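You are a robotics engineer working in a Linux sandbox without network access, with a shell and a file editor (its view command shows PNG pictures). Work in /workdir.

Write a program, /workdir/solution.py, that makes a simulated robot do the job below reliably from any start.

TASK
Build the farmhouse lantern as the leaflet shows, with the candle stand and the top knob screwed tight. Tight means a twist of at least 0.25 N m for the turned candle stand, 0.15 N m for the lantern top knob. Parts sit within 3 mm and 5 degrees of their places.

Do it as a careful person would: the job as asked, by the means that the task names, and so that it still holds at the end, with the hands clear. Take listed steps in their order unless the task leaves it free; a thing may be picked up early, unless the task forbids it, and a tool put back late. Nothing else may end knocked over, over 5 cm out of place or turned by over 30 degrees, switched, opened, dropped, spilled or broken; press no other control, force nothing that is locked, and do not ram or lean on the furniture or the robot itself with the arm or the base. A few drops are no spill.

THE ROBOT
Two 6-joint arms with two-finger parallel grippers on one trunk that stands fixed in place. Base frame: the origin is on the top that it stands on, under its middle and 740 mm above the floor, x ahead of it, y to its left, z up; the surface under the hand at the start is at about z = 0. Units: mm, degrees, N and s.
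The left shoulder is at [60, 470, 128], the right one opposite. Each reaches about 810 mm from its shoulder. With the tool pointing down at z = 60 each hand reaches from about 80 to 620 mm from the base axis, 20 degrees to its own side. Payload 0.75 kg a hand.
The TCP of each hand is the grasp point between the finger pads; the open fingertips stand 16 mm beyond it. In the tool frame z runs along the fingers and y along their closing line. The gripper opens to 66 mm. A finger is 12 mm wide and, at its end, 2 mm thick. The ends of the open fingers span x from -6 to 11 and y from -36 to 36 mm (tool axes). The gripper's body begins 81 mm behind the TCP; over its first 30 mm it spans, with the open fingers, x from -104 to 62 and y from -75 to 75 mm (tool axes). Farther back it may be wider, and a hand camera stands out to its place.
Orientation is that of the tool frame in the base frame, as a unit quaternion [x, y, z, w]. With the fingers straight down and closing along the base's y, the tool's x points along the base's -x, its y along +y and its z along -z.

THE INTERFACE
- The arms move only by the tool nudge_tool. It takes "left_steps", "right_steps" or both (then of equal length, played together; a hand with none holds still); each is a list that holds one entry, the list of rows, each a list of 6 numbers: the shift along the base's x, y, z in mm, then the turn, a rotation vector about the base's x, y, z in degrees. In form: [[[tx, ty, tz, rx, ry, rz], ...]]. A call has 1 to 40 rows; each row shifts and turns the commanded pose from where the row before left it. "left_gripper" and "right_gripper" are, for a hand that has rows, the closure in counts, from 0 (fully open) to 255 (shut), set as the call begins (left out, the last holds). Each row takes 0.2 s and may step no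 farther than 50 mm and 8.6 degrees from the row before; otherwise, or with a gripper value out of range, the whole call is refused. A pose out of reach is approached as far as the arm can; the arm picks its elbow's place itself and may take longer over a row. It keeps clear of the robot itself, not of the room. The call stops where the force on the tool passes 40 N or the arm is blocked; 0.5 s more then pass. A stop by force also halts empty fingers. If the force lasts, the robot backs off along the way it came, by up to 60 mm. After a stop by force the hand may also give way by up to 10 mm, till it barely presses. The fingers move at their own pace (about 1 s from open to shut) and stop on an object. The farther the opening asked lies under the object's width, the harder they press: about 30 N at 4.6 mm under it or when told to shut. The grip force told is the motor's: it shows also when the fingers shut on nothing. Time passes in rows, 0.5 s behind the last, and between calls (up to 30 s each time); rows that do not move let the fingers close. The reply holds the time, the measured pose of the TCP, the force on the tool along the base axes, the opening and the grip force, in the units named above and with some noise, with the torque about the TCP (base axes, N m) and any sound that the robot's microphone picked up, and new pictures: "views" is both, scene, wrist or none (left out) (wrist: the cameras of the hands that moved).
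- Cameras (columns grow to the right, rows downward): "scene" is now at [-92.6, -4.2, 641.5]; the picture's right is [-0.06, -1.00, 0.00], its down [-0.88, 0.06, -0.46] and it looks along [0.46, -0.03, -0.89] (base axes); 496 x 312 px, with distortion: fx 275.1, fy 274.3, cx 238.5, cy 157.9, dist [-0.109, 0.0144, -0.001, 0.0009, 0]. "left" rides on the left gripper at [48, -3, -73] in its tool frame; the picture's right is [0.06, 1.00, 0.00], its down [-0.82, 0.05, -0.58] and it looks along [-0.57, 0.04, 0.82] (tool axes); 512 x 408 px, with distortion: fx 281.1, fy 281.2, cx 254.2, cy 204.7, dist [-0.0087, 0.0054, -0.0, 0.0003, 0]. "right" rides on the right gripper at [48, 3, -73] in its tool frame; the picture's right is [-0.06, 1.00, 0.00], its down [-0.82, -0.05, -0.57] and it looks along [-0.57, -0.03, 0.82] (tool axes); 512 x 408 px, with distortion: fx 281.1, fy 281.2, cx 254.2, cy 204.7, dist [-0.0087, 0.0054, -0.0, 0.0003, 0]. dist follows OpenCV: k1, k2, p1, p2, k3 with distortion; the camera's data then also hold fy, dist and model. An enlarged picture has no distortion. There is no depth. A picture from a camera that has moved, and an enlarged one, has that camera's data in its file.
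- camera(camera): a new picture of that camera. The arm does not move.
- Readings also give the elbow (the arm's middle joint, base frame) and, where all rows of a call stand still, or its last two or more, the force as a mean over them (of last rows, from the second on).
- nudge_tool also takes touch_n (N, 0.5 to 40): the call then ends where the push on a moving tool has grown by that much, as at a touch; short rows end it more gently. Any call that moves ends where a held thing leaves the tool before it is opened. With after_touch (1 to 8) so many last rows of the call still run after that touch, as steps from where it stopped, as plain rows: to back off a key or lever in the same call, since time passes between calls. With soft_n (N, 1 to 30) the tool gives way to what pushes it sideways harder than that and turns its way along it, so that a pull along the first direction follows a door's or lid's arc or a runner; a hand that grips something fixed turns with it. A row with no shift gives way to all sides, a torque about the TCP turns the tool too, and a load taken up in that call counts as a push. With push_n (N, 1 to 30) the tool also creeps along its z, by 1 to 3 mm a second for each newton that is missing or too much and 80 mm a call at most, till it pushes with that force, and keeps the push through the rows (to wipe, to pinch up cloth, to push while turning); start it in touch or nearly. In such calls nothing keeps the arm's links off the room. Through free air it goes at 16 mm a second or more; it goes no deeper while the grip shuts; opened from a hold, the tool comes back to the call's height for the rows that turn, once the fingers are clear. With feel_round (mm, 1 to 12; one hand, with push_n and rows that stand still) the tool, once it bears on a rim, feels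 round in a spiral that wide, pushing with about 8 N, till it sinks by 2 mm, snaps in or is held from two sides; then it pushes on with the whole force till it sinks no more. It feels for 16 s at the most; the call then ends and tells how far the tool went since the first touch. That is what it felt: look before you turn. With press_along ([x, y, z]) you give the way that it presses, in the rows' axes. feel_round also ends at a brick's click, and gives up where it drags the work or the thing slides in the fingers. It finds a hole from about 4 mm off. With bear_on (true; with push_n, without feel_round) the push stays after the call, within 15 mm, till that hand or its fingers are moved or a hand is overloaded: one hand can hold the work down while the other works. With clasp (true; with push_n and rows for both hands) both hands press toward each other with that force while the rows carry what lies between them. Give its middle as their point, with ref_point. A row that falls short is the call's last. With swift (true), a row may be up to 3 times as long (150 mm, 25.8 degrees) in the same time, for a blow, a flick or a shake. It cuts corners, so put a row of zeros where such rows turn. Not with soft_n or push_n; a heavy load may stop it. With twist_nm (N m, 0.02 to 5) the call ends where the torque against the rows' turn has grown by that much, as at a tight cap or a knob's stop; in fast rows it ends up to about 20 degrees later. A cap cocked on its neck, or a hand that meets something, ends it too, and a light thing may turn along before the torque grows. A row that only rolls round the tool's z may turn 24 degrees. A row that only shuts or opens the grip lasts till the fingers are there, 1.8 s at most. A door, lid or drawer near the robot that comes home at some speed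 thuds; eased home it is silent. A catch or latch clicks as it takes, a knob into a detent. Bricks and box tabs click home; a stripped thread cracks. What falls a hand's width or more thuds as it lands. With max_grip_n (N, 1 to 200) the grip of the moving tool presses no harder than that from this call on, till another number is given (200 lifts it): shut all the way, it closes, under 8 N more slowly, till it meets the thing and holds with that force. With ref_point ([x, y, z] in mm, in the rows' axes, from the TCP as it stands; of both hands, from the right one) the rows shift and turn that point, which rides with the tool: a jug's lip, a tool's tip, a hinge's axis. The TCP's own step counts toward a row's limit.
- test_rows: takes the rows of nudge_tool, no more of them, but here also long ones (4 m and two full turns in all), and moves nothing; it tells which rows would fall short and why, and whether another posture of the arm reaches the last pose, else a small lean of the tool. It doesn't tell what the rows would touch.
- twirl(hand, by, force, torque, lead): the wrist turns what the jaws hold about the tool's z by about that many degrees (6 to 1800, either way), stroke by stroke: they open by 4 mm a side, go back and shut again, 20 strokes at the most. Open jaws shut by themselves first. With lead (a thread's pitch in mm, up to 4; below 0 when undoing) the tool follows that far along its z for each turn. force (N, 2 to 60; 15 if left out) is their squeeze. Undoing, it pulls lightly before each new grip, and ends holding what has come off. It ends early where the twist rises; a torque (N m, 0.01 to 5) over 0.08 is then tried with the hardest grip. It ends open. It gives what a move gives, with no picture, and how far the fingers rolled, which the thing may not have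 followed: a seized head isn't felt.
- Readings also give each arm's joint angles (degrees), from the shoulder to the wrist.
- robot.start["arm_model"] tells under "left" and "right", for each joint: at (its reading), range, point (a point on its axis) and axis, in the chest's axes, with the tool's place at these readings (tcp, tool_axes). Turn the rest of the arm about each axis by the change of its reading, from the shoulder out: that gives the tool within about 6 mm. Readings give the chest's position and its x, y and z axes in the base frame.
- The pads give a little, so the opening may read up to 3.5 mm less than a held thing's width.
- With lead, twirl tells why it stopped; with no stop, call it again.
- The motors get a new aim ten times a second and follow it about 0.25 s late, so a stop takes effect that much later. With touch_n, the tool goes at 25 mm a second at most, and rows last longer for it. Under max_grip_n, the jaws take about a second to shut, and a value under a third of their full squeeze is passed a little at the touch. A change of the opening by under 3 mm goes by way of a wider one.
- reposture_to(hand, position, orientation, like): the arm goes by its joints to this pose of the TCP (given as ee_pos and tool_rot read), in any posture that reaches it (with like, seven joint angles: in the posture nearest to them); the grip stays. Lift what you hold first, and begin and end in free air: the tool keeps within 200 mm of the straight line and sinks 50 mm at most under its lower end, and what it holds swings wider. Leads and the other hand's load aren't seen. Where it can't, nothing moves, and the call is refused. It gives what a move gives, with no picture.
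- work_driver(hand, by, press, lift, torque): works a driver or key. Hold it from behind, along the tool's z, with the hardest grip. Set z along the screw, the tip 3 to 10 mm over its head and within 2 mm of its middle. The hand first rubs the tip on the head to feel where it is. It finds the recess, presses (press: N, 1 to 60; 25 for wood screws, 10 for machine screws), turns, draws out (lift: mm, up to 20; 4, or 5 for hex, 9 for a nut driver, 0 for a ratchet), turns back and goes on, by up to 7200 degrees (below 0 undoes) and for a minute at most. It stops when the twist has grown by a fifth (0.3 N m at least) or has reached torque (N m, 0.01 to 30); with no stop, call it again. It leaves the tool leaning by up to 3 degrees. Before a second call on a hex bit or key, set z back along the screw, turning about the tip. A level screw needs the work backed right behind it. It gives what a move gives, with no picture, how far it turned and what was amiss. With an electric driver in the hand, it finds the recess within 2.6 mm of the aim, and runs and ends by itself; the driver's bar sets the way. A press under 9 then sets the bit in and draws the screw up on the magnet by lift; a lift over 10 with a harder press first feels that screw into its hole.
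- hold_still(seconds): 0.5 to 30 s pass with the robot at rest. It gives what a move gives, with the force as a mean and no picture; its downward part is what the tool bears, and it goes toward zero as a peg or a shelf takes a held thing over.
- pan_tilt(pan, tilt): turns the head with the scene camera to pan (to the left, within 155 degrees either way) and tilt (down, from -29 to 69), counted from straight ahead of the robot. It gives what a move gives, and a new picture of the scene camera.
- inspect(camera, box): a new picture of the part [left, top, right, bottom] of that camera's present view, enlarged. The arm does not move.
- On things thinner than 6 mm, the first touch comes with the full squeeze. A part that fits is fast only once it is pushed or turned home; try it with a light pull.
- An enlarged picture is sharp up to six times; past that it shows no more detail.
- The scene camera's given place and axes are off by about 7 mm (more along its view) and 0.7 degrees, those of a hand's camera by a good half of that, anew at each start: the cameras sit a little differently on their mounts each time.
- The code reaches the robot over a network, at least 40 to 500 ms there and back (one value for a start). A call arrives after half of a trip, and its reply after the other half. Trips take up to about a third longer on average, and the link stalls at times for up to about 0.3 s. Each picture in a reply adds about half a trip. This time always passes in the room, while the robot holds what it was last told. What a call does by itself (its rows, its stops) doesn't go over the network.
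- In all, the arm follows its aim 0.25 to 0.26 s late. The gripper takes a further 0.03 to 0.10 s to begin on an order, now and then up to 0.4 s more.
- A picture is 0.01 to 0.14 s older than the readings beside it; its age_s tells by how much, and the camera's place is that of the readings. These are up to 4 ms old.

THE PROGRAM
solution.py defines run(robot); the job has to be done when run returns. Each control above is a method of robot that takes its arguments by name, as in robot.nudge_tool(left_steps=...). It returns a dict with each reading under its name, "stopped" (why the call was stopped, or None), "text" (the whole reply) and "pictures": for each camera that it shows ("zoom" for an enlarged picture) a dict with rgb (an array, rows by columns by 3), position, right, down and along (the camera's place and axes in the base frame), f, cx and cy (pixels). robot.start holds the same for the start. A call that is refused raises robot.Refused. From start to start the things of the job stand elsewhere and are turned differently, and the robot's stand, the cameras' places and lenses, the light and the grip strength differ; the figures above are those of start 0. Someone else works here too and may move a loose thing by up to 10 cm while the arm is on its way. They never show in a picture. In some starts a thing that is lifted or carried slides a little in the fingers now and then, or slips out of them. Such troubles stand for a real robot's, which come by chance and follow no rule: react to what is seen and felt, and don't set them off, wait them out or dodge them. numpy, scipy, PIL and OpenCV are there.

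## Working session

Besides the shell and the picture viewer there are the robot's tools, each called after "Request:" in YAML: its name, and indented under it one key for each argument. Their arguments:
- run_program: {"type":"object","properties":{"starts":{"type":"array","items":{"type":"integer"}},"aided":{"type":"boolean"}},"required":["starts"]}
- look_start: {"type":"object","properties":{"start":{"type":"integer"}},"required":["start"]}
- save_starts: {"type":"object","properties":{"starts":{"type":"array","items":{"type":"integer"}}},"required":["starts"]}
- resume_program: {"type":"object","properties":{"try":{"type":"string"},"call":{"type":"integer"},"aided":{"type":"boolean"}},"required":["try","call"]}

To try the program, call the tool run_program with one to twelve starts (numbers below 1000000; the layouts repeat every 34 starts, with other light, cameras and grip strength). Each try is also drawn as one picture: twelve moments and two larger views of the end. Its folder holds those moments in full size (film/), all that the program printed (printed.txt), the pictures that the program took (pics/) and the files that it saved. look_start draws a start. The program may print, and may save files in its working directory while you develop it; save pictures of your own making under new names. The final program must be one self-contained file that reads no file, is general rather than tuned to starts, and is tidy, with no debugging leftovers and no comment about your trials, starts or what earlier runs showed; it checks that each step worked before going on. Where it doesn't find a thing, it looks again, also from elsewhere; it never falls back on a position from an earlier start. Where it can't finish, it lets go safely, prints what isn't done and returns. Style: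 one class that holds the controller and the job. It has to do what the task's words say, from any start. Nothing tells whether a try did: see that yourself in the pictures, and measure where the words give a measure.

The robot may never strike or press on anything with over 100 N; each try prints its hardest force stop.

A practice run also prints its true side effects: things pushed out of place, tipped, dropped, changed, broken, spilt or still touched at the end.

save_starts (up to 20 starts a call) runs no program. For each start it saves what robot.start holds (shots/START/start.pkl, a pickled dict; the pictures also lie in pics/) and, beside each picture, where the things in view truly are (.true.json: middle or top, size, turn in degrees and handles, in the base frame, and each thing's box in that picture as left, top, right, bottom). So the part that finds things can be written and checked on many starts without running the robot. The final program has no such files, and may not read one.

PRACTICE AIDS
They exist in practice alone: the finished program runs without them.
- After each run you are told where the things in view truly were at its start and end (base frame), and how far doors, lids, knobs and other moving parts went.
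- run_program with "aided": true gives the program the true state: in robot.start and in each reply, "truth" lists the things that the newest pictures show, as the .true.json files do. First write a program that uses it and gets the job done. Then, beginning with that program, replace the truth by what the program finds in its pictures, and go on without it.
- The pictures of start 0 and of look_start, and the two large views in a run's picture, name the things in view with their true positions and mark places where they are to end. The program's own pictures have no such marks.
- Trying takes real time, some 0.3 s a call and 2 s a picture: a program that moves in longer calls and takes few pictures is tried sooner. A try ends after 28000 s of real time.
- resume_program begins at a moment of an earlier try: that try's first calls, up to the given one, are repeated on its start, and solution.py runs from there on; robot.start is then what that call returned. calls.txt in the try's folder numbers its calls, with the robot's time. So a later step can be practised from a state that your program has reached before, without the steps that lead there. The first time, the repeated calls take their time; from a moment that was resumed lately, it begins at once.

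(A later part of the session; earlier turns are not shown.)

```bash
cd /workdir && cat src/c_*.py src/d_*.py
```

```text
# ---------------------------------------------------------------- seeing

class Node:
    """Something with a pose: a part, a hand or a camera. It rides on its parent."""

    def __init__(self, name, pose, shape=None, parent=None):
        self.name, self.local, self.shape, self.parent = name, pose, shape, parent

    pivot = np.zeros(3)  # the point about which a fit turns it, in its own frame
    axes = np.eye(3)  # the axes along and about which a fit moves it, in its parent's frame

    @property
    def pose(self):
        return self.local if self.parent is None else self.parent.pose @ self.local

    @pose.setter
    def pose(self, pose):
        self.local = pose if self.parent is None else inverse(self.parent.pose) @ pose

    @property
    def place(self):
        return self.pose[:3, 3]

    @property
    def middle(self):
        return apply(self.pose, self.shape.middle)

    @property
    def size(self):
        return np.linalg.norm(self.shape.corners - self.shape.middle, axis=1).max()

    def locate(self, other):
        """Where another node is in this one's frame."""
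        return apply(inverse(self.pose), other.place)

    def may_hide(self, middle, size, eye):
        """Whether the node comes near the lines of sight to a ball of that size."""
        own = self.middle - eye
        share = np.clip(own @ (middle - eye) / np.sum((middle - eye) ** 2), 0, 1)
        return np.linalg.norm(own - share * (middle - eye)) < self.size + size

    def nudge(self, step):
        step = np.r_[self.axes @ step[:3], self.axes @ step[3:]]
        self.local = stepped(self.local @ frame(self.pivot), step) @ frame(-self.pivot)

    def drift(self, before):
        """The nudge that has brought it here from an earlier pose on its parent."""
        step = step_between(before @ frame(self.pivot), self.local @ frame(self.pivot))
        return np.r_[step[:3] @ self.axes, step[3:] @ self.axes]

    def attach(self, parent):
        pose, self.parent, self.axes = self.pose, parent, np.eye(3)
        self.pose = pose

    def chain(self):
        return [self] + ([] if self.parent is None else self.parent.chain())


class View:
    """A picture without distortion, and the camera that took it."""

    def __init__(self, picture, camera):
        self.camera = camera
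        self.f, self.middle = picture["f"], np.array([picture["cx"], picture["cy"]])
        self.rgb = np.ascontiguousarray(picture["rgb"])
        self.size = np.array(self.rgb.shape[1::-1])
        self.image = cv2.GaussianBlur(np.sqrt(self.rgb.astype(np.float32) + 8) * 20, (0, 0), 0.8)
        self._strengths = None

    def project(self, points):
        local = apply(inverse(self.camera.pose), points)
        depth = np.maximum(local[..., 2], 1.0)
        return local[..., :2] / depth[..., None] * self.f + self.middle, depth

    def rays(self, pixels):
        pixels = np.atleast_2d(pixels)
        return np.c_[(pixels - self.middle) / self.f, np.ones(len(pixels))] @ self.camera.pose[:3, :3].T

    def on_plane(self, pixels, height):
        rays = self.rays(pixels)
        return self.camera.place + rays * ((height - self.camera.place[2]) / rays[:, 2:])

    def inside(self, pixels, margin=3):
        return np.all((pixels >= margin) & (pixels <= self.size - 1 - margin), axis=-1)

    def sample(self, pixels, image=None):
        pixels = pixels.astype(np.float32)
        return cv2.remap(self.image if image is None else image, pixels[..., 0], pixels[..., 1],
                         cv2.INTER_LINEAR, borderMode=cv2.BORDER_REPLICATE)

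    def silhouette(self, body, margin=0):
        """The pixels that the body's convex hull covers, widened by the margin."""
        mask = np.zeros(self.size[::-1], np.uint8)
        hull = cv2.convexHull(np.round(self.project(apply(body.pose, body.shape.corners))[0]).astype(np.int32))
        cv2.fillConvexPoly(mask, hull, 1)
        if margin:
            cv2.polylines(mask, [hull], True, int(margin > 0), 2 * abs(margin))
        return mask > 0

    def tint(self, body):
        """Log red / green, log green / blue and log brightness of the brighter pixels that the body covers."""
        colours = self.rgb[self.silhouette(body)].astype(float)
        if not len(colours):
            return np.zeros(3)
        logs = np.log(np.median(colours[np.argsort(colours.sum(axis=1))[int(0.6 * len(colours)):]], axis=0) + 1)
        return np.r_[-np.diff(logs), logs.mean()]

    def blank(self, body):
        """Takes the edges that a body accounts for out of further searches."""
        mask = self.silhouette(body, 2)
        for strength in self.strengths():
            strength[mask] = 0

    def strengths(self):
        """For each of twelve directions, how clearly an edge runs across it, from 0 to 1."""
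        if self._strengths is None:
            gx, gy = (cv2.Sobel(self.image, cv2.CV_32F, *d, scale=1 / 8) for d in ((1, 0), (0, 1)))
            xx, xy, yy = (cv2.GaussianBlur((a * b).sum(axis=2), (0, 0), 0.7) for a, b in ((gx, gx), (gx, gy), (gy, gy)))
            size = np.sqrt(xx + yy)
            ridge = size / (size + 1.0 + cv2.GaussianBlur(size, (0, 0), 5.0))
            self._strengths = []
            for angle in np.arange(12) * np.pi / 12:
                c, s = np.float32(np.cos(angle)), np.float32(np.sin(angle))
                share = (c * c * xx + 2 * c * s * xy + s * s * yy) / (xx + yy + 1e-6)
                self._strengths.append(ridge * (share ** 4 - 0.27))
        return self._strengths


class Outline:
    """The edges of a body that one view should show, and the edges found near them."""

    def __init__(self, view, body, others=()):
        self.view, self.body = view, body
        pose, eye = body.pose, view.camera.place
        own_eye = apply(inverse(pose), eye)
        points, tangents, valid = body.shape.edges(own_eye)
        pixels, depth = view.project(apply(pose, points))
        valid = valid & view.inside(pixels) & (depth > 15)
        valid &= np.linalg.norm(np.cross(tangents, unit(own_eye - points)), axis=1) > 0.25
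        index = np.flatnonzero(valid)
        index = index[~body.shape.hides(points[index], own_eye)]
        middle, size = body.middle, body.size
        for other in others:
            if other is not body and len(index) and other.may_hide(middle, size, eye):
                into = inverse(other.pose)
                index = index[~other.shape.hides(apply(into @ pose, points[index]), apply(into, eye))]
        self.index, self.points = index, points[index]
        along = view.project(apply(pose, self.points + 0.1 * tangents[index]))[0] - pixels[index]
        self.normals = unit(along[:, ::-1] * [1, -1])
        self.pixels, self.scale = pixels[index], view.f / depth[index]
        self.found = self.quality = None

    def scores(self, low, high):
        """The mean edge strength under the outline for each whole-pixel shift from low to high."""
        strengths, size = self.view.strengths(), np.subtract(high, low) + 1
        total = np.zeros(size[::-1], np.float32)
        bins = np.round(np.arctan2(self.normals[:, 1], self.normals[:, 0]) * 12 / np.pi).astype(int) % 12
        width, height = self.view.size
        for (u, v), b in zip((np.round(self.pixels).astype(int) + low).tolist(), bins.tolist()):
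            u0, v0, u1, v1 = max(u, 0), max(v, 0), min(u + size[0], width), min(v + size[1], height)
            if u1 > u0 and v1 > v0:
                total[v0 - v:v1 - v, u0 - u:u1 - u] += strengths[b][v0:v1, u0:u1]
        return total / max(len(bins), 1)

    def snap(self, reach):
        """Takes the shift within reach (mm) that best lays the outline on the picture's edges."""
        span = int(np.clip(reach * np.median(self.scale), 2, 150))
        scores = self.scores((-span, -span), (span, span))
        grid = np.arange(-span, span + 1) / span
        scores *= 1 - 0.12 * (grid[None] ** 2 + grid[:, None] ** 2)
        shift = np.array(np.unravel_index(scores.argmax(), scores.shape)[::-1]) - span
        self.found = ((self.pixels + shift) * self.normals).sum(axis=1)[:, None]
        self.quality = np.ones_like(self.found)

    def search(self, reach):
        """Finds up to three edges across each point of the outline, within reach (mm)."""
        span = np.clip(reach * np.median(self.scale), 2.5, 40)
        across = np.arange(-span - 1, span + 1.01, 0.5)
        line = self.pixels[:, None] + across[:, None] * self.normals[:, None]
        sideways = self.normals[:, None, ::-1] * [1, -1]
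        colours = sum(self.view.sample(line + k * sideways) for k in (-2.4, -1.2, 0, 1.2, 2.4)) / 5
        slope = np.linalg.norm(colours[:, 2:] - colours[:, :-2], axis=2)
        left, middle, right = slope[:, :-2], slope[:, 1:-1], slope[:, 2:]
        peaks = np.where((middle > left) & (middle >= right) & self.view.inside(line[:, 2:-2], 1), middle, 0)
        offsets = across[2:-2] + 0.25 * (right - left) / np.maximum(2 * middle - left - right, 1e-6)
        best = np.argsort(-peaks, axis=1)[:, :3]
        peaks = np.take_along_axis(peaks, best, axis=1)
        self.found = (self.pixels * self.normals).sum(axis=1)[:, None] + np.take_along_axis(offsets, best, axis=1)
        self.quality = peaks ** 2 / (peaks ** 2 + 1.0) * np.sqrt(peaks / (peaks[:, :1] + 1e-6))

    def misses(self, width):
        """How far (mm) each point lies from its likeliest edge, and how much that edge counts."""
        pixels = self.view.project(apply(self.body.pose, self.points))[0]
        misses = (self.found - (pixels * self.normals).sum(axis=1)[:, None]) / self.scale[:, None]
        spread = np.maximum(width, 0.8 / self.scale)[:, None]
        weights = self.quality / (1 + (misses / spread) ** 2) ** 2
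        rows, best = np.arange(len(misses)), weights.argmax(axis=1)
        return misses[rows, best], weights[rows, best]

    def gradients(self):
        """The points in the room, and for each the way in which a move changes its miss."""
        points, camera = apply(self.body.pose, self.points), self.view.camera.pose
        local = apply(inverse(camera), points)
        inward = -(self.normals * local[:, :2]).sum(axis=1) / local[:, 2]
        return points, np.c_[self.normals, inward] @ camera[:3, :3].T

    @property
    def strength(self):
        return float(self.scores((-1, -1), (1, 1)).max()) if len(self.points) else 0.0

    @property
    def support(self):
        """The share of the outline that lies on edges of the picture."""
        if self.found is None or not len(self.points):
            return 0.0
        return float(np.mean(self.misses(0.5)[1] > 0.3))


def fit(pairs, free, others=(), reach=0.0, widths=(2.5, 1.2, 0.6, 0.35), guesses=()):
    """Moves the free nodes till the bodies' outlines lie on the edges in their views.

    pairs holds (view, body); free gives for each node how far its pose may be off, as six standard deviations
    along and about its axes; reach (mm) is how far to search at first, and guesses holds nudges for the
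    nodes to begin with. Returns the outlines."""
    nodes = list(free)
    start = {node: node.local for node in nodes}
    stiffness = np.concatenate([1 / np.square(np.asarray(free[node], float)) for node in nodes])
    outlines = []
    for node, guess in zip(nodes, guesses):
        node.nudge(guess)
    for width in ((None,) if reach else ()) + tuple(widths):
        outlines = [Outline(view, body, others) for view, body in pairs]
        usable = [outline for outline in outlines if len(outline.points) >= 6]
        for outline in usable:
            outline.snap(reach) if width is None else outline.search(2 * width)
        for _ in range(4):
            drift = np.concatenate([node.drift(start[node]) for node in nodes])
            matrix, vector = np.diag(stiffness), -stiffness * drift
            for outline in usable:
                misses, weights = outline.misses(1e3 if width is None else width)
                points, ways = outline.gradients()
                rows = np.zeros((len(points), 6 * len(nodes)))
                for i, node in enumerate(nodes):
                    sign = (node in outline.body.chain()) - (node in outline.view.camera.chain())
                    if sign:
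                        axes = sign * (node.parent.pose[:3, :3] if node.parent else np.eye(3)) @ node.axes
                        levers = np.radians(np.cross(points - apply(node.pose, node.pivot), ways))
                        rows[:, 6 * i:6 * i + 6] = np.c_[ways @ axes, levers @ axes]
                rough = 0.1 + outline.body.shape.rough
                noise = rough ** 2 + (0.4 / outline.scale) ** 2 + (3.0 if width is None else width / 3) ** 2
                weights = weights / noise * min(1.0, 60 / len(points))
                # a whole outline may look a little wider or narrower than it is, which says nothing of its distance
                swell = np.tanh(((points - outline.body.middle) * ways).sum(axis=1))
                coupling = rows.T @ (weights * swell)
                share = coupling / (weights @ swell ** 2 + (rough + 0.25 / outline.scale.mean()) ** -2)
                matrix += (rows.T * weights) @ rows - np.outer(share, coupling)
                vector += rows.T @ (weights * misses) - share * (weights * swell @ misses)
            for node, step in zip(nodes, np.linalg.solve(matrix, vector).reshape(-1, 6)):
                node.nudge(step)
    return outlines


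def match(outlines):
    """How many points of the outlines lie closely on the edges found for them."""
    return sum(outline.misses(0.3)[1].sum() for outline in outlines if outline.found is not None)


def agreement(outlines):
    """The share of all the outlines' points that lie on edges."""
    return sum(o.support * len(o.points) for o in outlines) / max(sum(len(o.points) for o in outlines), 10)


def fit_anew(pairs, free, others=(), reach=0.0, tries=10, scatter=(2, 2, 2, 5, 5, 5)):
    """Fits from several guesses at the first node's pose, since like edges lie side by side, and keeps the best fit."""
    before, spreads, fits = [node.local for node in free], np.array(list(free.values())), []
    guesses = np.random.default_rng(0).normal(size=(tries // 2, 6)) * np.minimum(spreads[0], scatter)
    for guess in np.vstack([np.zeros(6), guesses, -guesses]):
        outlines = fit(pairs, free, others, reach, (1.6, 0.8, 0.4), [guess])
        drifts = [node.drift(local) for node, local in zip(free, before)]
        fits.append((match(outlines) * (1 - 0.01 * np.sum((drifts / spreads) ** 2)), drifts))
        for node, local in zip(free, before):
            node.local = local
    return fit(pairs, free, others, 0, (0.6, 0.35), max(fits, key=lambda item: item[0])[1])


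def overhead(pictures, camera, f=640.0):
    """Joins pictures of the scene camera into one view that looks straight down from where it stands."""
    down = Node(camera.name, frame(camera.place, np.array([[0.0, -1, 0], [-1, 0, 0], [0, 0, -1]])))
    down.attach(camera)
    middle, size = np.array([1.2, 1.35]) * f, (int(2.4 * f), int(1.3 * f))
    total = np.zeros(size[::-1] + (4,), np.float32)
    for picture in pictures:
        rows, columns = (np.minimum(np.arange(n), np.arange(n)[::-1]) + 1.0 for n in picture["rgb"].shape[:2])
        weights = np.outer(rows, columns)[..., None]
        warp = lens(f, *middle) @ down.local[:3, :3].T @ inverse(lens(picture["f"], picture["cx"], picture["cy"]))
        total += cv2.warpPerspective(np.dstack([picture["rgb"] * weights, weights]).astype(np.float32), warp, size)
    rgb = total[..., :3] / np.maximum(total[..., 3:], 1e-3)
    return View({"rgb": rgb.astype(np.uint8), "f": f, "cx": middle[0], "cy": middle[1]}, down)


def lens(f, cx, cy):
    return np.array([[f, 0, cx], [0, f, cy], [0, 0, 1]])


def spot(view, shape, poses, area, spacing, count=6):
    """The poses in the area (x from, to, y from, to) at which a shape's outline best matches the view.

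    poses holds those that it may have at the origin. Returns up to count of them, well apart, best first."""
    middle, found = shape.middle, []
    for x, y, rest in itertools.product(np.arange(area[0] + spacing / 2, area[1] + spacing / 2, spacing),
                                        np.arange(area[2] + spacing / 2, area[3] + spacing / 2, spacing), poses):
        body = Node("guess", shifted(rest, [x, y, 0]), shape)
        anchor = apply(body.pose, middle)
        pixel = view.project(anchor)[0]
        if not view.inside(pixel, -20):
            continue
        outline = Outline(view, body)
        cell = view.project(anchor + box([-0.55 * spacing, 0.55 * spacing], [-0.55 * spacing, 0.55 * spacing], [0]))[0]
        low, high = (np.clip(np.round(corner - pixel), -150, 150).astype(int) for corner in (cell.min(0), cell.max(0)))
        scores = outline.scores(low, high) * min(1.0, len(outline.points) / 30)
        shift = np.array(np.unravel_index(scores.argmax(), scores.shape)[::-1]) + low
        found.append((scores.max(), shifted(body.pose, view.on_plane(pixel + shift, anchor[2])[0] - anchor)))
    best = []
    for _, pose in sorted(found, key=lambda item: -item[0]):
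        if all(np.linalg.norm(apply(pose, middle) - apply(other, middle)) > 12 for other in best):
            best.append(pose)
            if len(best) == count:
                break
    return best

# ---------------------------------------------------------------- the arms

def camera_pose(picture):
    left, _, right = np.linalg.svd(np.c_[picture["right"], picture["down"], picture["along"]])
    return frame(picture["position"], left @ right)


def tool(heading, tilt, roll=0.0):
    """The tool's axes when its fingers lean from straight down toward the heading."""
    return rot_z(heading) @ rot_y(180 - np.asarray(tilt)) @ rot_z(roll)


def backed(pose, distance):
    return pose @ frame([0, 0, -distance])


def varied(postures, count):
    """Some of the postures, as unlike each other as may be, in an order with short ways between them."""
    chosen = list(postures[:1])
    while len(chosen) < min(count, len(postures)):
        unlike = np.linalg.norm((postures[:, None] - chosen) * [2, 2, 2, 1, 1, 0.4], axis=2).min(axis=1)
        chosen.append(postures[unlike.argmax()])
    for index in range(1, len(chosen)):
        chosen[index:] = sorted(chosen[index:], key=lambda posture: np.abs(posture - chosen[index - 1]).max())
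    return chosen


class Arm:
    """The kinematics of one arm, with what has been learnt of its errors, and its latest readings."""

    UPPER, FOREARM, WRIST = np.array([60.0, 0, 300]), 300.0, 199.7
    LOW, HIGH = np.array([-168, -95, 28, -165, 12, -168]), np.array([168, 62, 168, 165, 121, 168])
    PLAY = np.array([0.1, 0.65, 0.36, 0.1, 0.12, 0.05])  # how far a joint's aim has to lead it against friction
    STIFFNESS = np.array([43, 265, 227, 10.4, 37, 10.4])  # of the joints, in N m per radian
    # the errors: six of the joints, then the hand's on the wrist, then the arm's place in the scene camera's world
    ERRORS = np.r_[np.zeros(8), 2.0, np.zeros(6)]
    ERROR_SPREAD = np.array([1, 1, 1.2, 2.5, 2, 2.5, 1, 1, 1, 0.3, 0.3, 0.01, 8, 8, 1])

    def __init__(self, name, start):
        side = 1 if name == "left" else -1
        self.name, self.side, self.shoulder = name, side, np.array([60.0, 470 * side, 128])
        self.errors, self.bias = self.ERRORS.copy(), np.zeros(6)
        self.hand, self.forearm = Node(name, np.eye(4)), Node("forearm", np.eye(4), SHAPES["forearm"])
        self.zone = Node("zone", frame(self.shoulder * [1, 1, 0]), SHAPES["zone"])
        self.load = self.source = None  # what the hand holds, and the pose from which it took that up
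        self.read(start)
        self.aim = self.joints
        self.lens = start["pictures"][name]
        self.camera = Node(name, inverse(self.links(self.joints)[2]) @ camera_pose(self.lens), parent=self.hand)
        self.home = self.reading_for(frame([230, 520 * side, 330], tool(0, 10)))

    @property
    def away(self):
        return np.abs(self.joints - self.home).max() > 10

    def read(self, reply):
        joints = np.delete(reply[f"{self.name}_joint angles"], 2) * [-self.side, 1, 1, -self.side, 1, -self.side]
        places = self.links(joints + np.vstack([np.zeros(6), np.eye(6) * 0.01]))[2][:, :3, 3]
        slopes = (places[1:] - places[0]) / 0.01
        self.joints = joints + slopes @ np.linalg.solve(slopes.T @ slopes + np.eye(3) * 2,
                                                        reply[f"{self.name}_ee_pos"] - places[0])
        self.opening, self.squeeze = reply[f"{self.name}_grip_width"], reply[f"{self.name}_gripper_force"]
        self.force, self.torque = (np.array(reply[f"{self.name}_{key}"]) for key in ("contact_force", "torque"))
        self.hand.pose, self.hand.shape = self.pose_at(self.joints), hand_shape(round(self.opening))
        waist, shoulder, elbow = (self.joints + self.errors[:6])[:3]
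        self.forearm.pose = frame(self.links(self.joints + self.errors[:6])[0] + self.errors[12:],
                                  rot_z(waist) @ rot_y(shoulder + elbow - 90))

    def links(self, joints):
        """The elbow, the wrist and the tool's pose as the robot reckons them."""
        waist, shoulder, elbow, twist, bend, roll = np.moveaxis(joints, -1, 0)
        upper = rot_z(waist) @ rot_y(shoulder)
        fore = upper @ rot_y(elbow - 90)
        axes = fore @ rot_x(twist) @ rot_y(bend) @ rot_x(roll) @ rot_y(90)
        middle = self.shoulder + upper @ self.UPPER
        wrist = middle + self.FOREARM * fore[..., 0]
        return middle, wrist, frame(wrist + self.WRIST * axes[..., 2], axes)

    def reading_for(self, pose):
        """The joint angles for a pose as the robot reckons it; beyond their range where it is out of reach."""
        x, y, z = np.moveaxis(pose[..., :3, 3] - self.WRIST * pose[..., :3, 2] - self.shoulder, -1, 0)
        upper, radial = np.linalg.norm(self.UPPER), np.hypot(x, y)
        span = np.where(radial > 100, np.minimum(np.hypot(radial, z), upper + self.FOREARM - 1), np.nan)
        crook = np.arctan2(self.UPPER[0], self.UPPER[2])
        shoulder = np.arctan2(radial, z) - crook - np.arccos((upper ** 2 + span ** 2 - self.FOREARM ** 2) / (2 * upper * span))
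        elbow = np.pi + crook - np.arccos((upper ** 2 + self.FOREARM ** 2 - span ** 2) / (2 * upper * self.FOREARM))
        waist, shoulder, elbow = np.degrees([np.arctan2(y, x), shoulder, elbow])
        rest = rot_y(90 - shoulder - elbow) @ rot_z(-waist) @ pose[..., :3, :3] @ rot_y(-90)
        twist, bend, roll = np.degrees([np.arctan2(rest[..., 1, 0], -rest[..., 2, 0]),
                                        np.arccos(np.clip(rest[..., 0, 0], -1, 1)),
                                        np.arctan2(rest[..., 0, 1], rest[..., 0, 2])])
        return np.stack([waist, shoulder, elbow, twist, bend, roll], axis=-1)

    def pose_at(self, joints):
        """Where the hand truly is at these readings."""
        pose = self.links(joints + self.errors[:6])[2] @ stepped(np.eye(4), self.errors[6:12])
        return stepped(shifted(pose, self.errors[12:]), self.bias)

    def joints_for(self, pose):
        """The readings at which the hand truly has the pose."""
        pose = shifted(stepped(pose, -self.bias), -self.errors[12:]) @ inverse(stepped(np.eye(4), self.errors[6:12]))
        return self.reading_for(pose) - self.errors[:6]

    def strain(self, joints):
        """How awkward postures are: 0 at ease, infinite where the arm cannot take them."""
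        _, _, elbow, twist, bend, roll = np.moveaxis(joints, -1, 0)
        excess = np.maximum([(70 - elbow) / 17, (35 - bend) / 12, (bend - 100) / 12, (np.abs(twist) - 45) / 60,
                             (np.abs(roll) - 90) / 50], 0)
        within = ((joints > self.LOW) & (joints < self.HIGH)).all(axis=-1)
        return np.where(within, (excess ** 2).sum(axis=0), np.inf)

    def bearing(self, path, weight):
        """The aims at which the hand presses down with that force at each posture of a path."""
        heights = self.links(path[:, None] + np.vstack([np.zeros(6), np.eye(6) * 0.01]))[2][..., 2, 3]
        levers = np.degrees((heights[:, 1:] - heights[:, :1]) / 0.01) / 1000
        return path - np.degrees(weight * levers / self.STIFFNESS)

    def rows(self, path):
        """The rows that lead the joints along a path, ahead of their friction, and then leave them at rest."""
        lead, last, aims = np.zeros(6), self.aim, [self.aim]
        for joints in path:
            lead = np.clip(lead + 4 * (joints - last), -self.PLAY, self.PLAY)
            aims.append(joints + lead * (len(aims) > 1))
            last = joints
        poses = self.links(np.array(aims + [aims[-1], aims[-1], last]))[2]
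        return np.array([step_between(start, end) for start, end in zip(poses, poses[1:])])

    def paced(self, corners, speed):
        """Postures, one for each row, along straight lines between corners; the arm starts and stops softly."""
        fine = np.vstack([np.linspace(a, b, 12, endpoint=False) for a, b in zip(corners, corners[1:])] + [corners[-1]])
        poses = self.links(fine)[2]
        steps = np.array([step_between(a, b) for a, b in zip(poses, poses[1:])])
        lengths = np.max([np.linalg.norm(steps[:, :3], axis=1) / 32, np.linalg.norm(steps[:, 3:], axis=1) / 5.8,
                          np.abs(np.diff(fine, axis=0)).max(axis=1) / 8], axis=0)
        along = np.r_[0, np.cumsum(lengths + 1e-9)] / speed
        count = int(along[-1] + 2.5)
        pace = np.minimum(np.minimum(np.arange(count) + 0.5, np.arange(count)[::-1] + 0.3) / 2, 1)
        marks = np.cumsum(pace) / pace.sum() * along[-1]
        return np.stack([np.interp(marks, along, column) for column in fine.T], axis=1)

    def line(self, start, end):
        """Postures on the straight way between two poses of the hand."""
        step = step_between(start, end)
        count = int(max(np.linalg.norm(step[:3]) / 15, np.linalg.norm(step[3:]) / 5)) + 2
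        return self.joints_for(np.array([stepped(start, step * share) for share in np.linspace(0, 1, count)]))

    def body_points(self, joints, opening, carrying):
        """Points all over the hand, its load and the links at each posture, and the room that each needs."""
        hand = hand_shape(round(opening)).cloud
        spare = [np.clip((8 - hand[:, 2]) * 0.06, 0, 5)]
        if carrying and self.load:
            hand = np.vstack([hand, apply(self.load.local, self.load.shape.cloud)])
            spare.append(np.zeros(len(self.load.shape.cloud)))
        elbow, wrist, _ = self.links(joints)
        shares = np.linspace(0, 1, 11)[:, None]
        links = [elbow[:, None] + shares * (end - elbow)[:, None] for end in (wrist, (elbow + self.shoulder) / 2)]
        return np.hstack([apply(self.pose_at(joints), hand)] + links), np.concatenate(spare + [np.full(22, 30.0)])
```

```bash
cd /workdir && sed -n 1,300p src/e_*.py
```

```text
# ---------------------------------------------------------------- the job

PAD = np.array([3.5, 0, 10.0])  # the place between the fingertips at which parts are held
LYING = np.array([[0.0, 0, 1], [-1, 0, 0], [0, -1, 0]])
TABLE = (0, 700, -660, 700)
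LOOKOUTS = [(470, 60), (400, 400), (170, 180)]  # where a hand's camera searches, with y toward its own side
FIXED = 0.01
ON_TABLE = [30, 30, FIXED, FIXED, FIXED, 10]
SCENE_SPREAD = [7, 7, 15, 0.7, 0.7, 0.7]
HAND_SPREAD = [2, 2, 2, 0.3, 0.3, 0.3]
# log red / green, log green / blue and log brightness, less those of the lantern's floor; then how far they may be off
TINTS = {"votive": (-0.19, -0.12, 0.59, 0.09), "block": (-0.04, -0.03, -0.13, 0.12), "roof": (-0.28, -0.29, 0.49, 0.12),
         "ring": (-0.3, 0.08, 0.0, 0.22), "bead": (-0.1, 0.03, 0.38, 0.09), "stand": (-0.24, -0.24, 0.63, 0.1),
         "knob": (-0.24, -0.23, 0.6, 0.09), "rib": (-0.24, -0.24, 0.8, 0.15)}


# For each part: what its place is reckoned from and how high over that it sits; the height and the width at which it is
# held; how high over its seat it enters its guide and passes over everything; how deep it is aimed to feel for its guide.
Part = collections.namedtuple("Part", "support seat grip width entry clear probe")
PARTS = {"dish": Part("floor", FLOOR_TOP, 11, 3, 14, 14, 12), "stand": Part("floor", FLOOR_TOP + 3.5, 47, 58, 10.5, 13, 8),
         "votive": Part("stand", 40, 31, 34, 14, 14, 12), "chimney": Part("stand", 47.3, 46, 49, 7, 50, 10),
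         "rib": Part("floor", FLOOR_TOP - 23, None, 12.4, 23, 23, 12), "block": Part("floor", 193.3, 11, 58, 13, 13, 12),
         "roof": Part("block", 19, 12.5, 24, 49, 49, 10), "ring": Part("block", 22, 10, 55, 15, 46, 10),
         "bead": Part("block", 37, 11, 25, 31, 31, 7), "knob": Part("block", 57, 24, 31, 10.7, 11, 6)}
STEPS = ["dish", "stand", "votive", "chimney", "rib", "rib", "rib", "rib", "block", "roof", "ring", "bead", "knob"]
SEARCH_ORDER = ["rib", "stand", "roof", "block", "votive", "dish", "chimney", "ring", "knob", "bead"]
# For the screwed parts: how high over its seat each rests at first, and the turn that takes it down; the twist that ends
# a stroke, and how hard to press down so that the lantern stays put.
Screw = collections.namedtuple("Screw", "height turn twist weight")
SCREWS = {"stand": Screw(5.5, 1500, 0.3, 11.0), "knob": Screw(7.5, 2150, 0.18, 4.0)}
# The angles from upright at which a part may come to lie after a fall.
FALLS = {"stand": (86, 180), "votive": (90,), "chimney": (90,), "bead": (90,), "knob": (88,), "block": (90, 117),
         "roof": (180,), "dish": (180,), "ring": ()}
HANDY = np.array([280.0, 90, 0])  # where the arms reach the lantern best
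# How far a part may be off in the fingers: across its axis, along their closing line and along its axis.
IN_HAND = [3, 0.4, 3, 2, 5, FIXED]
ASKEW = [6, 6, 6, 8, 8, 12]
STEADY = [0.3, 0.3, 0.3, 2, 0.3, FIXED]
SLIPPED = [6, 0.4, 14, 3, 14, FIXED]
WOBBLE = {"floor": [1, 1, FIXED, FIXED, FIXED, 0.5], "rib": [0.2, 0.2, 0.3, 1, 1, 1], "block": [2, 2, 0.7, 0.7, 0.7, 1.5]}
AWKWARD = 7  # a carry that costs more than this is weighed against one by way of another place
LEEWAY = 4  # how far a part may be left to drop where the fingers would touch first
STANDOFF = 70  # how far back along its fingers a hand waits and looks


@functools.lru_cache(maxsize=None)
def grasps(name):
    """The hand's poses on a part, in its frame: [like grasps, kinds], and what speaks against each kind."""
    if name == "rib":
        heights, tilts, sides = np.array(list(itertools.product((42, 50, 60, 72, 90, 110), range(40, 131, 10), (0, 1)))).T
        slopes = np.degrees(np.arctan(np.interp(heights, np.convolve(RIB_HEIGHTS, [0.5, 0.5], "valid"),
                                                np.diff(RIB_MIDDLES) / np.diff(RIB_HEIGHTS))))
        points = np.c_[np.interp(heights, RIB_HEIGHTS, RIB_MIDDLES), 0 * heights, heights]
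        axes = rot_y(slopes) @ tool(90 + 180 * sides, tilts)
        axes = np.concatenate([axes, axes @ rot_z(180)])
        poses = frame(np.tile(points, (2, 1)), axes) @ frame(-PAD)
        return poses[None], np.tile(((heights - 42) / 25) ** 2, 2)
    tilts = np.arange(-30, 81, 10)
    poses = frame(PARTS[name].grip * UP, tool(0, tilts))
    drawbacks = ((tilts - 25) / 35) ** 2
    if name == "dish":
        poses = np.concatenate([frame([0, 44.5 * side, PARTS[name].grip], tool(0, tilts)) for side in (1, -1)])
        drawbacks = np.tile(drawbacks, 2)
    turns = turned(range(0, 360, 90 if name == "block" else 15))
    return turns[:, None] @ poses @ frame(-PAD), drawbacks


def turned(angles):
    return frame(rotation=rot_z(np.array(angles, float)))


def symmetries(name):
    return turned(range(0, 360, {"rib": 360, "block": 90}.get(name, 10)))


def rests(name, fallen=False):
    """Stacks of poses in which a part may lie at the origin: first as it is laid out, then as it may have fallen."""
    if name == "rib":
        headings = np.arange(0, 360, 4.0) if fallen else np.arange(-12, 13, 2.0)
        stacks = [rot_z(headings) @ LYING @ rot_z(flank) for flank in (0, 180)[:1 + fallen]]
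    else:
        stacks = [rot_z(np.arange(0, 90, 7.5) if name == "block" else [0.0])]
        stacks += [rot_z(np.arange(0, 360, 360.0 if lean == 180 else 12.0)) @ rot_y(lean) for lean in FALLS[name] * fallen]
    shape = SHAPES[name]
    return [frame(np.c_[-axes[:, :2] @ shape.middle, -(axes[:, 2] @ shape.corners.T).min(axis=1)], axes) for axes in stacks]


def resting_height(name):
    return SCREWS[name].height if name in SCREWS else 0.0


def opening_for(name, spare):
    return min(PARTS[name].width + 2 * spare, 66)


def closure(opening):
    return int(np.clip(255 - opening * 255 / 66, 0, 255))


def swung(pose, axis, angles):
    """A pose, or a stack of them, turned by each of the angles about an upright axis through a point."""
    turns = frame(axis) @ turned(angles) @ frame(-axis)
    return turns.reshape((-1,) + (1,) * (pose.ndim - 2) + (4, 4)) @ pose


class Mishap(Exception):
    """A step did not go as planned."""


class LanternBuilder:
    """Holds the robot, all that is known of the things on the table, and the steps of the job."""

    def __init__(self, robot):
        self.robot = robot
        self.left, self.right = self.arms = [Arm(name, robot.start) for name in ("left", "right")]
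        self.scene = self.scene_lens = self.floor = self.site = None
        self.fixtures, self.loose, self.built, self.tight = [], [], [], []
        self.casts = {}  # for each camera, the tint that the lantern's floor has in its pictures
        self.wound = collections.Counter()  # how far each screwed part has been turned
        self.setbacks = []  # poses of a hand at which the present step went wrong
        self.ghosts = []  # parts that were not there when a hand came for them
        self.lost = {}  # where the parts that have gone missing last were
        self.random = np.random.default_rng(0)

    @property
    def bodies(self):
        return self.fixtures + self.loose + self.built

    @property
    def screens(self):
        """All that may stand in the way of a camera."""
        return self.bodies + [link for arm in self.arms for link in (arm.hand, arm.forearm)]

    @property
    def trays(self):
        return [body for body in self.fixtures if body.name == "tray"]

    @property
    def ribs(self):
        return [body for body in self.built if body.name == "rib"]

    def part(self, name):
        """The part of that name in the lantern, if it is there."""
        return next((body for body in self.built if body.name == name), None)

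    # ------------------------------------------------------------ moving

    def call(self, control, **arguments):
        try:
            reply = getattr(self.robot, control)(**arguments)
        except self.robot.Refused as refusal:
            raise Mishap(f"{control} was refused: {refusal}") from refusal
        if "left_ee_pos" in reply:
            for arm in self.arms:
                arm.read(reply)
                if arm.load and (arm.opening < PARTS[arm.load.name].width / 2 or "left the tool" in (reply["stopped"] or "")):
                    body, arm.load, arm.aim = arm.load, None, arm.joints
                    self.lose(body)
                    raise Mishap(f"the {body.name} slipped out of the fingers")
        return reply

    def drive(self, paths, opening=None, pressing=False, **options):
        """Plays a path of postures for each arm, and learns from where it ends, unless it is pressing on something."""
        rows = {arm: arm.rows(path) for arm, path in paths.items()}
        count = max(map(len, rows.values()))
        rows = np.array([np.vstack([own, np.zeros((count - len(own), 6))]) for own in rows.values()])
        shares = np.maximum(np.linalg.norm(rows[..., :3], axis=2) / 49, np.linalg.norm(rows[..., 3:], axis=2) / 8.5)
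        shares = shares.max(axis=0).astype(int) + 1
        rows = np.repeat(rows / shares[:, None], shares, axis=1)
        if opening is not None:
            options.update({f"{arm.name}_gripper": closure(opening) for arm in paths})
        for first in range(0, rows.shape[1], 40):
            steps = {f"{arm.name}_steps": [own[first:first + 40].tolist()] for arm, own in zip(paths, rows)}
            stopped = self.call("nudge_tool", **steps, **options)["stopped"]
            if stopped:
                break
        for arm, path in paths.items():
            trust = 1 if stopped else 0 if pressing else 1 if np.abs(path[-1] - arm.aim).max() > 4 else 0.55
            arm.aim = path[-1] + trust * (arm.joints - path[-1])
        return stopped

    def glide(self, arm, pose, speed=0.6, **options):
        """Moves the hand straight to a pose."""
        corners = arm.line(arm.pose_at(arm.aim), pose)
        if not np.isfinite(corners).all() or np.abs(np.diff(corners, axis=0)).max() > 45:
            raise Mishap(f"the {arm.name} hand cannot go straight there")
        return self.drive({arm: arm.paced(corners, speed)}, **options)

    def retreat(self, arm, shift):
        """Shifts the hand that far, or as much of the way as the arm can follow."""
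        for share in (1, 0.7, 0.4, 0.2):
            goal = shifted(arm.hand.pose, share * shift)
            if arm.strain(arm.line(arm.hand.pose, goal)).max() < arm.strain(arm.joints) + 8:
                break
        self.glide(arm, goal)

    def settle(self, arm, pose, within, point=PAD):
        """Brings the hand to a pose in free air, and corrects till a point that rides on it is within (mm)."""
        for _ in range(4):
            if self.glide(arm, pose):
                raise Mishap(f"the {arm.name} hand met something")
            miss = np.linalg.norm((apply(arm.hand.pose, point) - apply(pose, point)) * [1, 1, 0.5])
            if miss < within:
                return
        if miss > within + 4:
            raise Mishap(f"the {arm.name} hand does not get there")

    def grip(self, arm, opening):
        """Sets the fingers and waits till they are there. As they open, the arm ceases to press."""
        rows = np.zeros((int(abs(arm.opening - opening) / 14) + 3, 6))
        if opening:
            rows[:2] = step_between(*arm.links(np.array([arm.aim, arm.joints]))[2]) / 2
            arm.aim = arm.joints
        self.call("nudge_tool", **{f"{arm.name}_steps": [rows.tolist()], f"{arm.name}_gripper": closure(opening)})

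    def all_gaps(self, arm, joints, opening, carrying=False, close=(), without=(), ground=TRAY_BED):
        """For each posture, the gaps between the arm and each body, and last that to the ground.

        Gaps to the close bodies, whose places are known well, count sixfold, and so does then that to the ground."""
        points, spare = arm.body_points(joints, opening, carrying)
        bodies = [body for body in self.bodies + [arm.zone] if body is not arm.load and body not in without]
        gaps = np.full((len(joints), len(bodies) + 1), float(SIGHT))
        gaps[:, -1] = np.minimum((points[..., 2] - ground - spare).min(axis=1) * (6 if close else 1), SIGHT)
        low, high = points.min(axis=1), points.max(axis=1)
        for body, column in zip(bodies, gaps.T):
            corners = apply(body.pose, body.shape.corners)
            start, end = corners.min(axis=0) - 2 * SIGHT, corners.max(axis=0) + 2 * SIGHT
            near = np.flatnonzero(((high > start) & (low < end)).all(axis=1) & (gaps[:, -1] > -SIGHT))
            posture, point = np.nonzero(((points[near] > start) & (points[near] < end)).all(axis=2))
            if len(point):
                distances = body.shape.distance(apply(inverse(body.pose), points[near[posture], point]))
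                np.minimum.at(column, near[posture], (distances - spare[point]) * (6 if body in close else 1))
        return gaps

    def gaps(self, arm, joints, opening, carrying=False, **room):
        """The narrowest gap between the arm and anything else at each posture."""
        return self.all_gaps(arm, joints, opening, carrying, **room).min(axis=1)

    def costs(self, arm, stages, opening, **room):
        """How good each of a stack of manoeuvres is; stages holds a stack of poses for each of their stages."""
        joints = arm.joints_for(np.array(stages))
        costs = arm.strain(joints).max(axis=0)
        costs[np.abs(np.diff(joints, axis=0)).max(axis=(0, -1), initial=0) > 70] = np.inf
        for pose in self.setbacks:
            near = np.linalg.norm(stages[0][..., :3, 3] - pose[:3, 3], axis=-1) < 120
            costs += 3 * near * np.exp(5 * ((stages[0][..., :3, :3] * pose[:3, :3]).sum(axis=(-2, -1)) - 3))
        gaps = np.full(costs.shape, float(SIGHT))
        for stage in joints:
            left = np.flatnonzero(np.isfinite(costs) & (gaps > 1))
            for part in np.array_split(left, len(left) // 200 + 1):
                if len(part):
                    gaps.flat[part] = np.minimum(gaps.flat[part], self.gaps(arm, stage.reshape(-1, 6)[part], opening, **room))
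        return np.where(gaps > 1, costs + (np.maximum(12 - gaps, 0) / 5) ** 2, np.inf)

    def route(self, arm, goal, opening):
        """Corners of a free way from the present posture to the goal, by way of other postures where needed."""
        ends = np.array([arm.aim, goal])
        end_gaps, end_places = self.all_gaps(arm, ends, opening, True), arm.pose_at(ends)[:, :3, 3]

        def free(start, end, caution):
            joints = np.linspace(start, end, int(np.abs(end - start).max() / 2) + 2)
            away = np.linalg.norm(arm.pose_at(joints)[:, None, :3, 3] - end_places, axis=2)
            needed = (np.minimum(end_gaps, 15 * caution) - 2 + 0.2 * caution * away[..., None]).min(axis=1)
            needed = np.minimum(needed, 15 + 10 * caution)
            return all((self.all_gaps(arm, joints[part], opening, True) >= needed[part]).all()
                       for part in (slice(first, None, 4) for first in (1, 3, 0, 2) if first < len(joints)))

        if end_gaps[1].min() < -4:
            raise Mishap(f"something is in the way of the {arm.name} arm")
        if free(*ends, 1.0):
            return ends
        exits = arm.joints_for(np.concatenate([shifted(backed(arm.pose_at(ends), back), rise * UP)
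                                               for back in (0, 30, 70, 130) for rise in (0, 40, 100, 200) if back + rise]))
        exits = np.vstack([exits[arm.strain(exits) < 12], arm.home])
        exits = exits[self.gaps(arm, exits, opening, True) > end_gaps.min()]
        for spread, caution in ((0.5, 1.0), (1.0, 0.6), (1.5, 0.3)):
            between = ends[0] + self.random.random((120, 1)) * (ends[1] - ends[0]) - [0, 15 * spread, 0, 0, 0, 0]
            between += self.random.normal(size=(120, 6)) * [20, 20, 20, 20, 20, 15] * spread
            between = between[arm.strain(between) < 6]
            nodes = np.vstack([ends, exits, between[self.gaps(arm, between, opening, True) > 17 + 10 * caution]])
            lengths = np.linalg.norm((nodes[:, None] - nodes) * [1.5, 1.5, 1.2, 0.6, 0.6, 0.4], axis=2) + 10
            tested = np.zeros(lengths.shape, bool)
            for _ in range(250):
                previous, way = dijkstra(lengths, indices=1, return_predecessors=True)[1], [0]
                while way[-1] != 1 and previous[way[-1]] >= 0:
                    way.append(previous[way[-1]])
                for a, b in zip(way, way[1:]):
                    if not tested[a, b] and not free(nodes[a], nodes[b], caution):
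                        lengths[a, b] = lengths[b, a] = 0
                        break
                    tested[a, b] = tested[b, a] = True
                else:
                    if way[-1] == 1:
                        return nodes[way]
                    break
        raise Mishap(f"no free way for the {arm.name} arm")

    def travel(self, arm, goal, opening=None):
        """Takes an arm to a posture, clear of everything. First the other arm makes room, and the fingers are set."""
```

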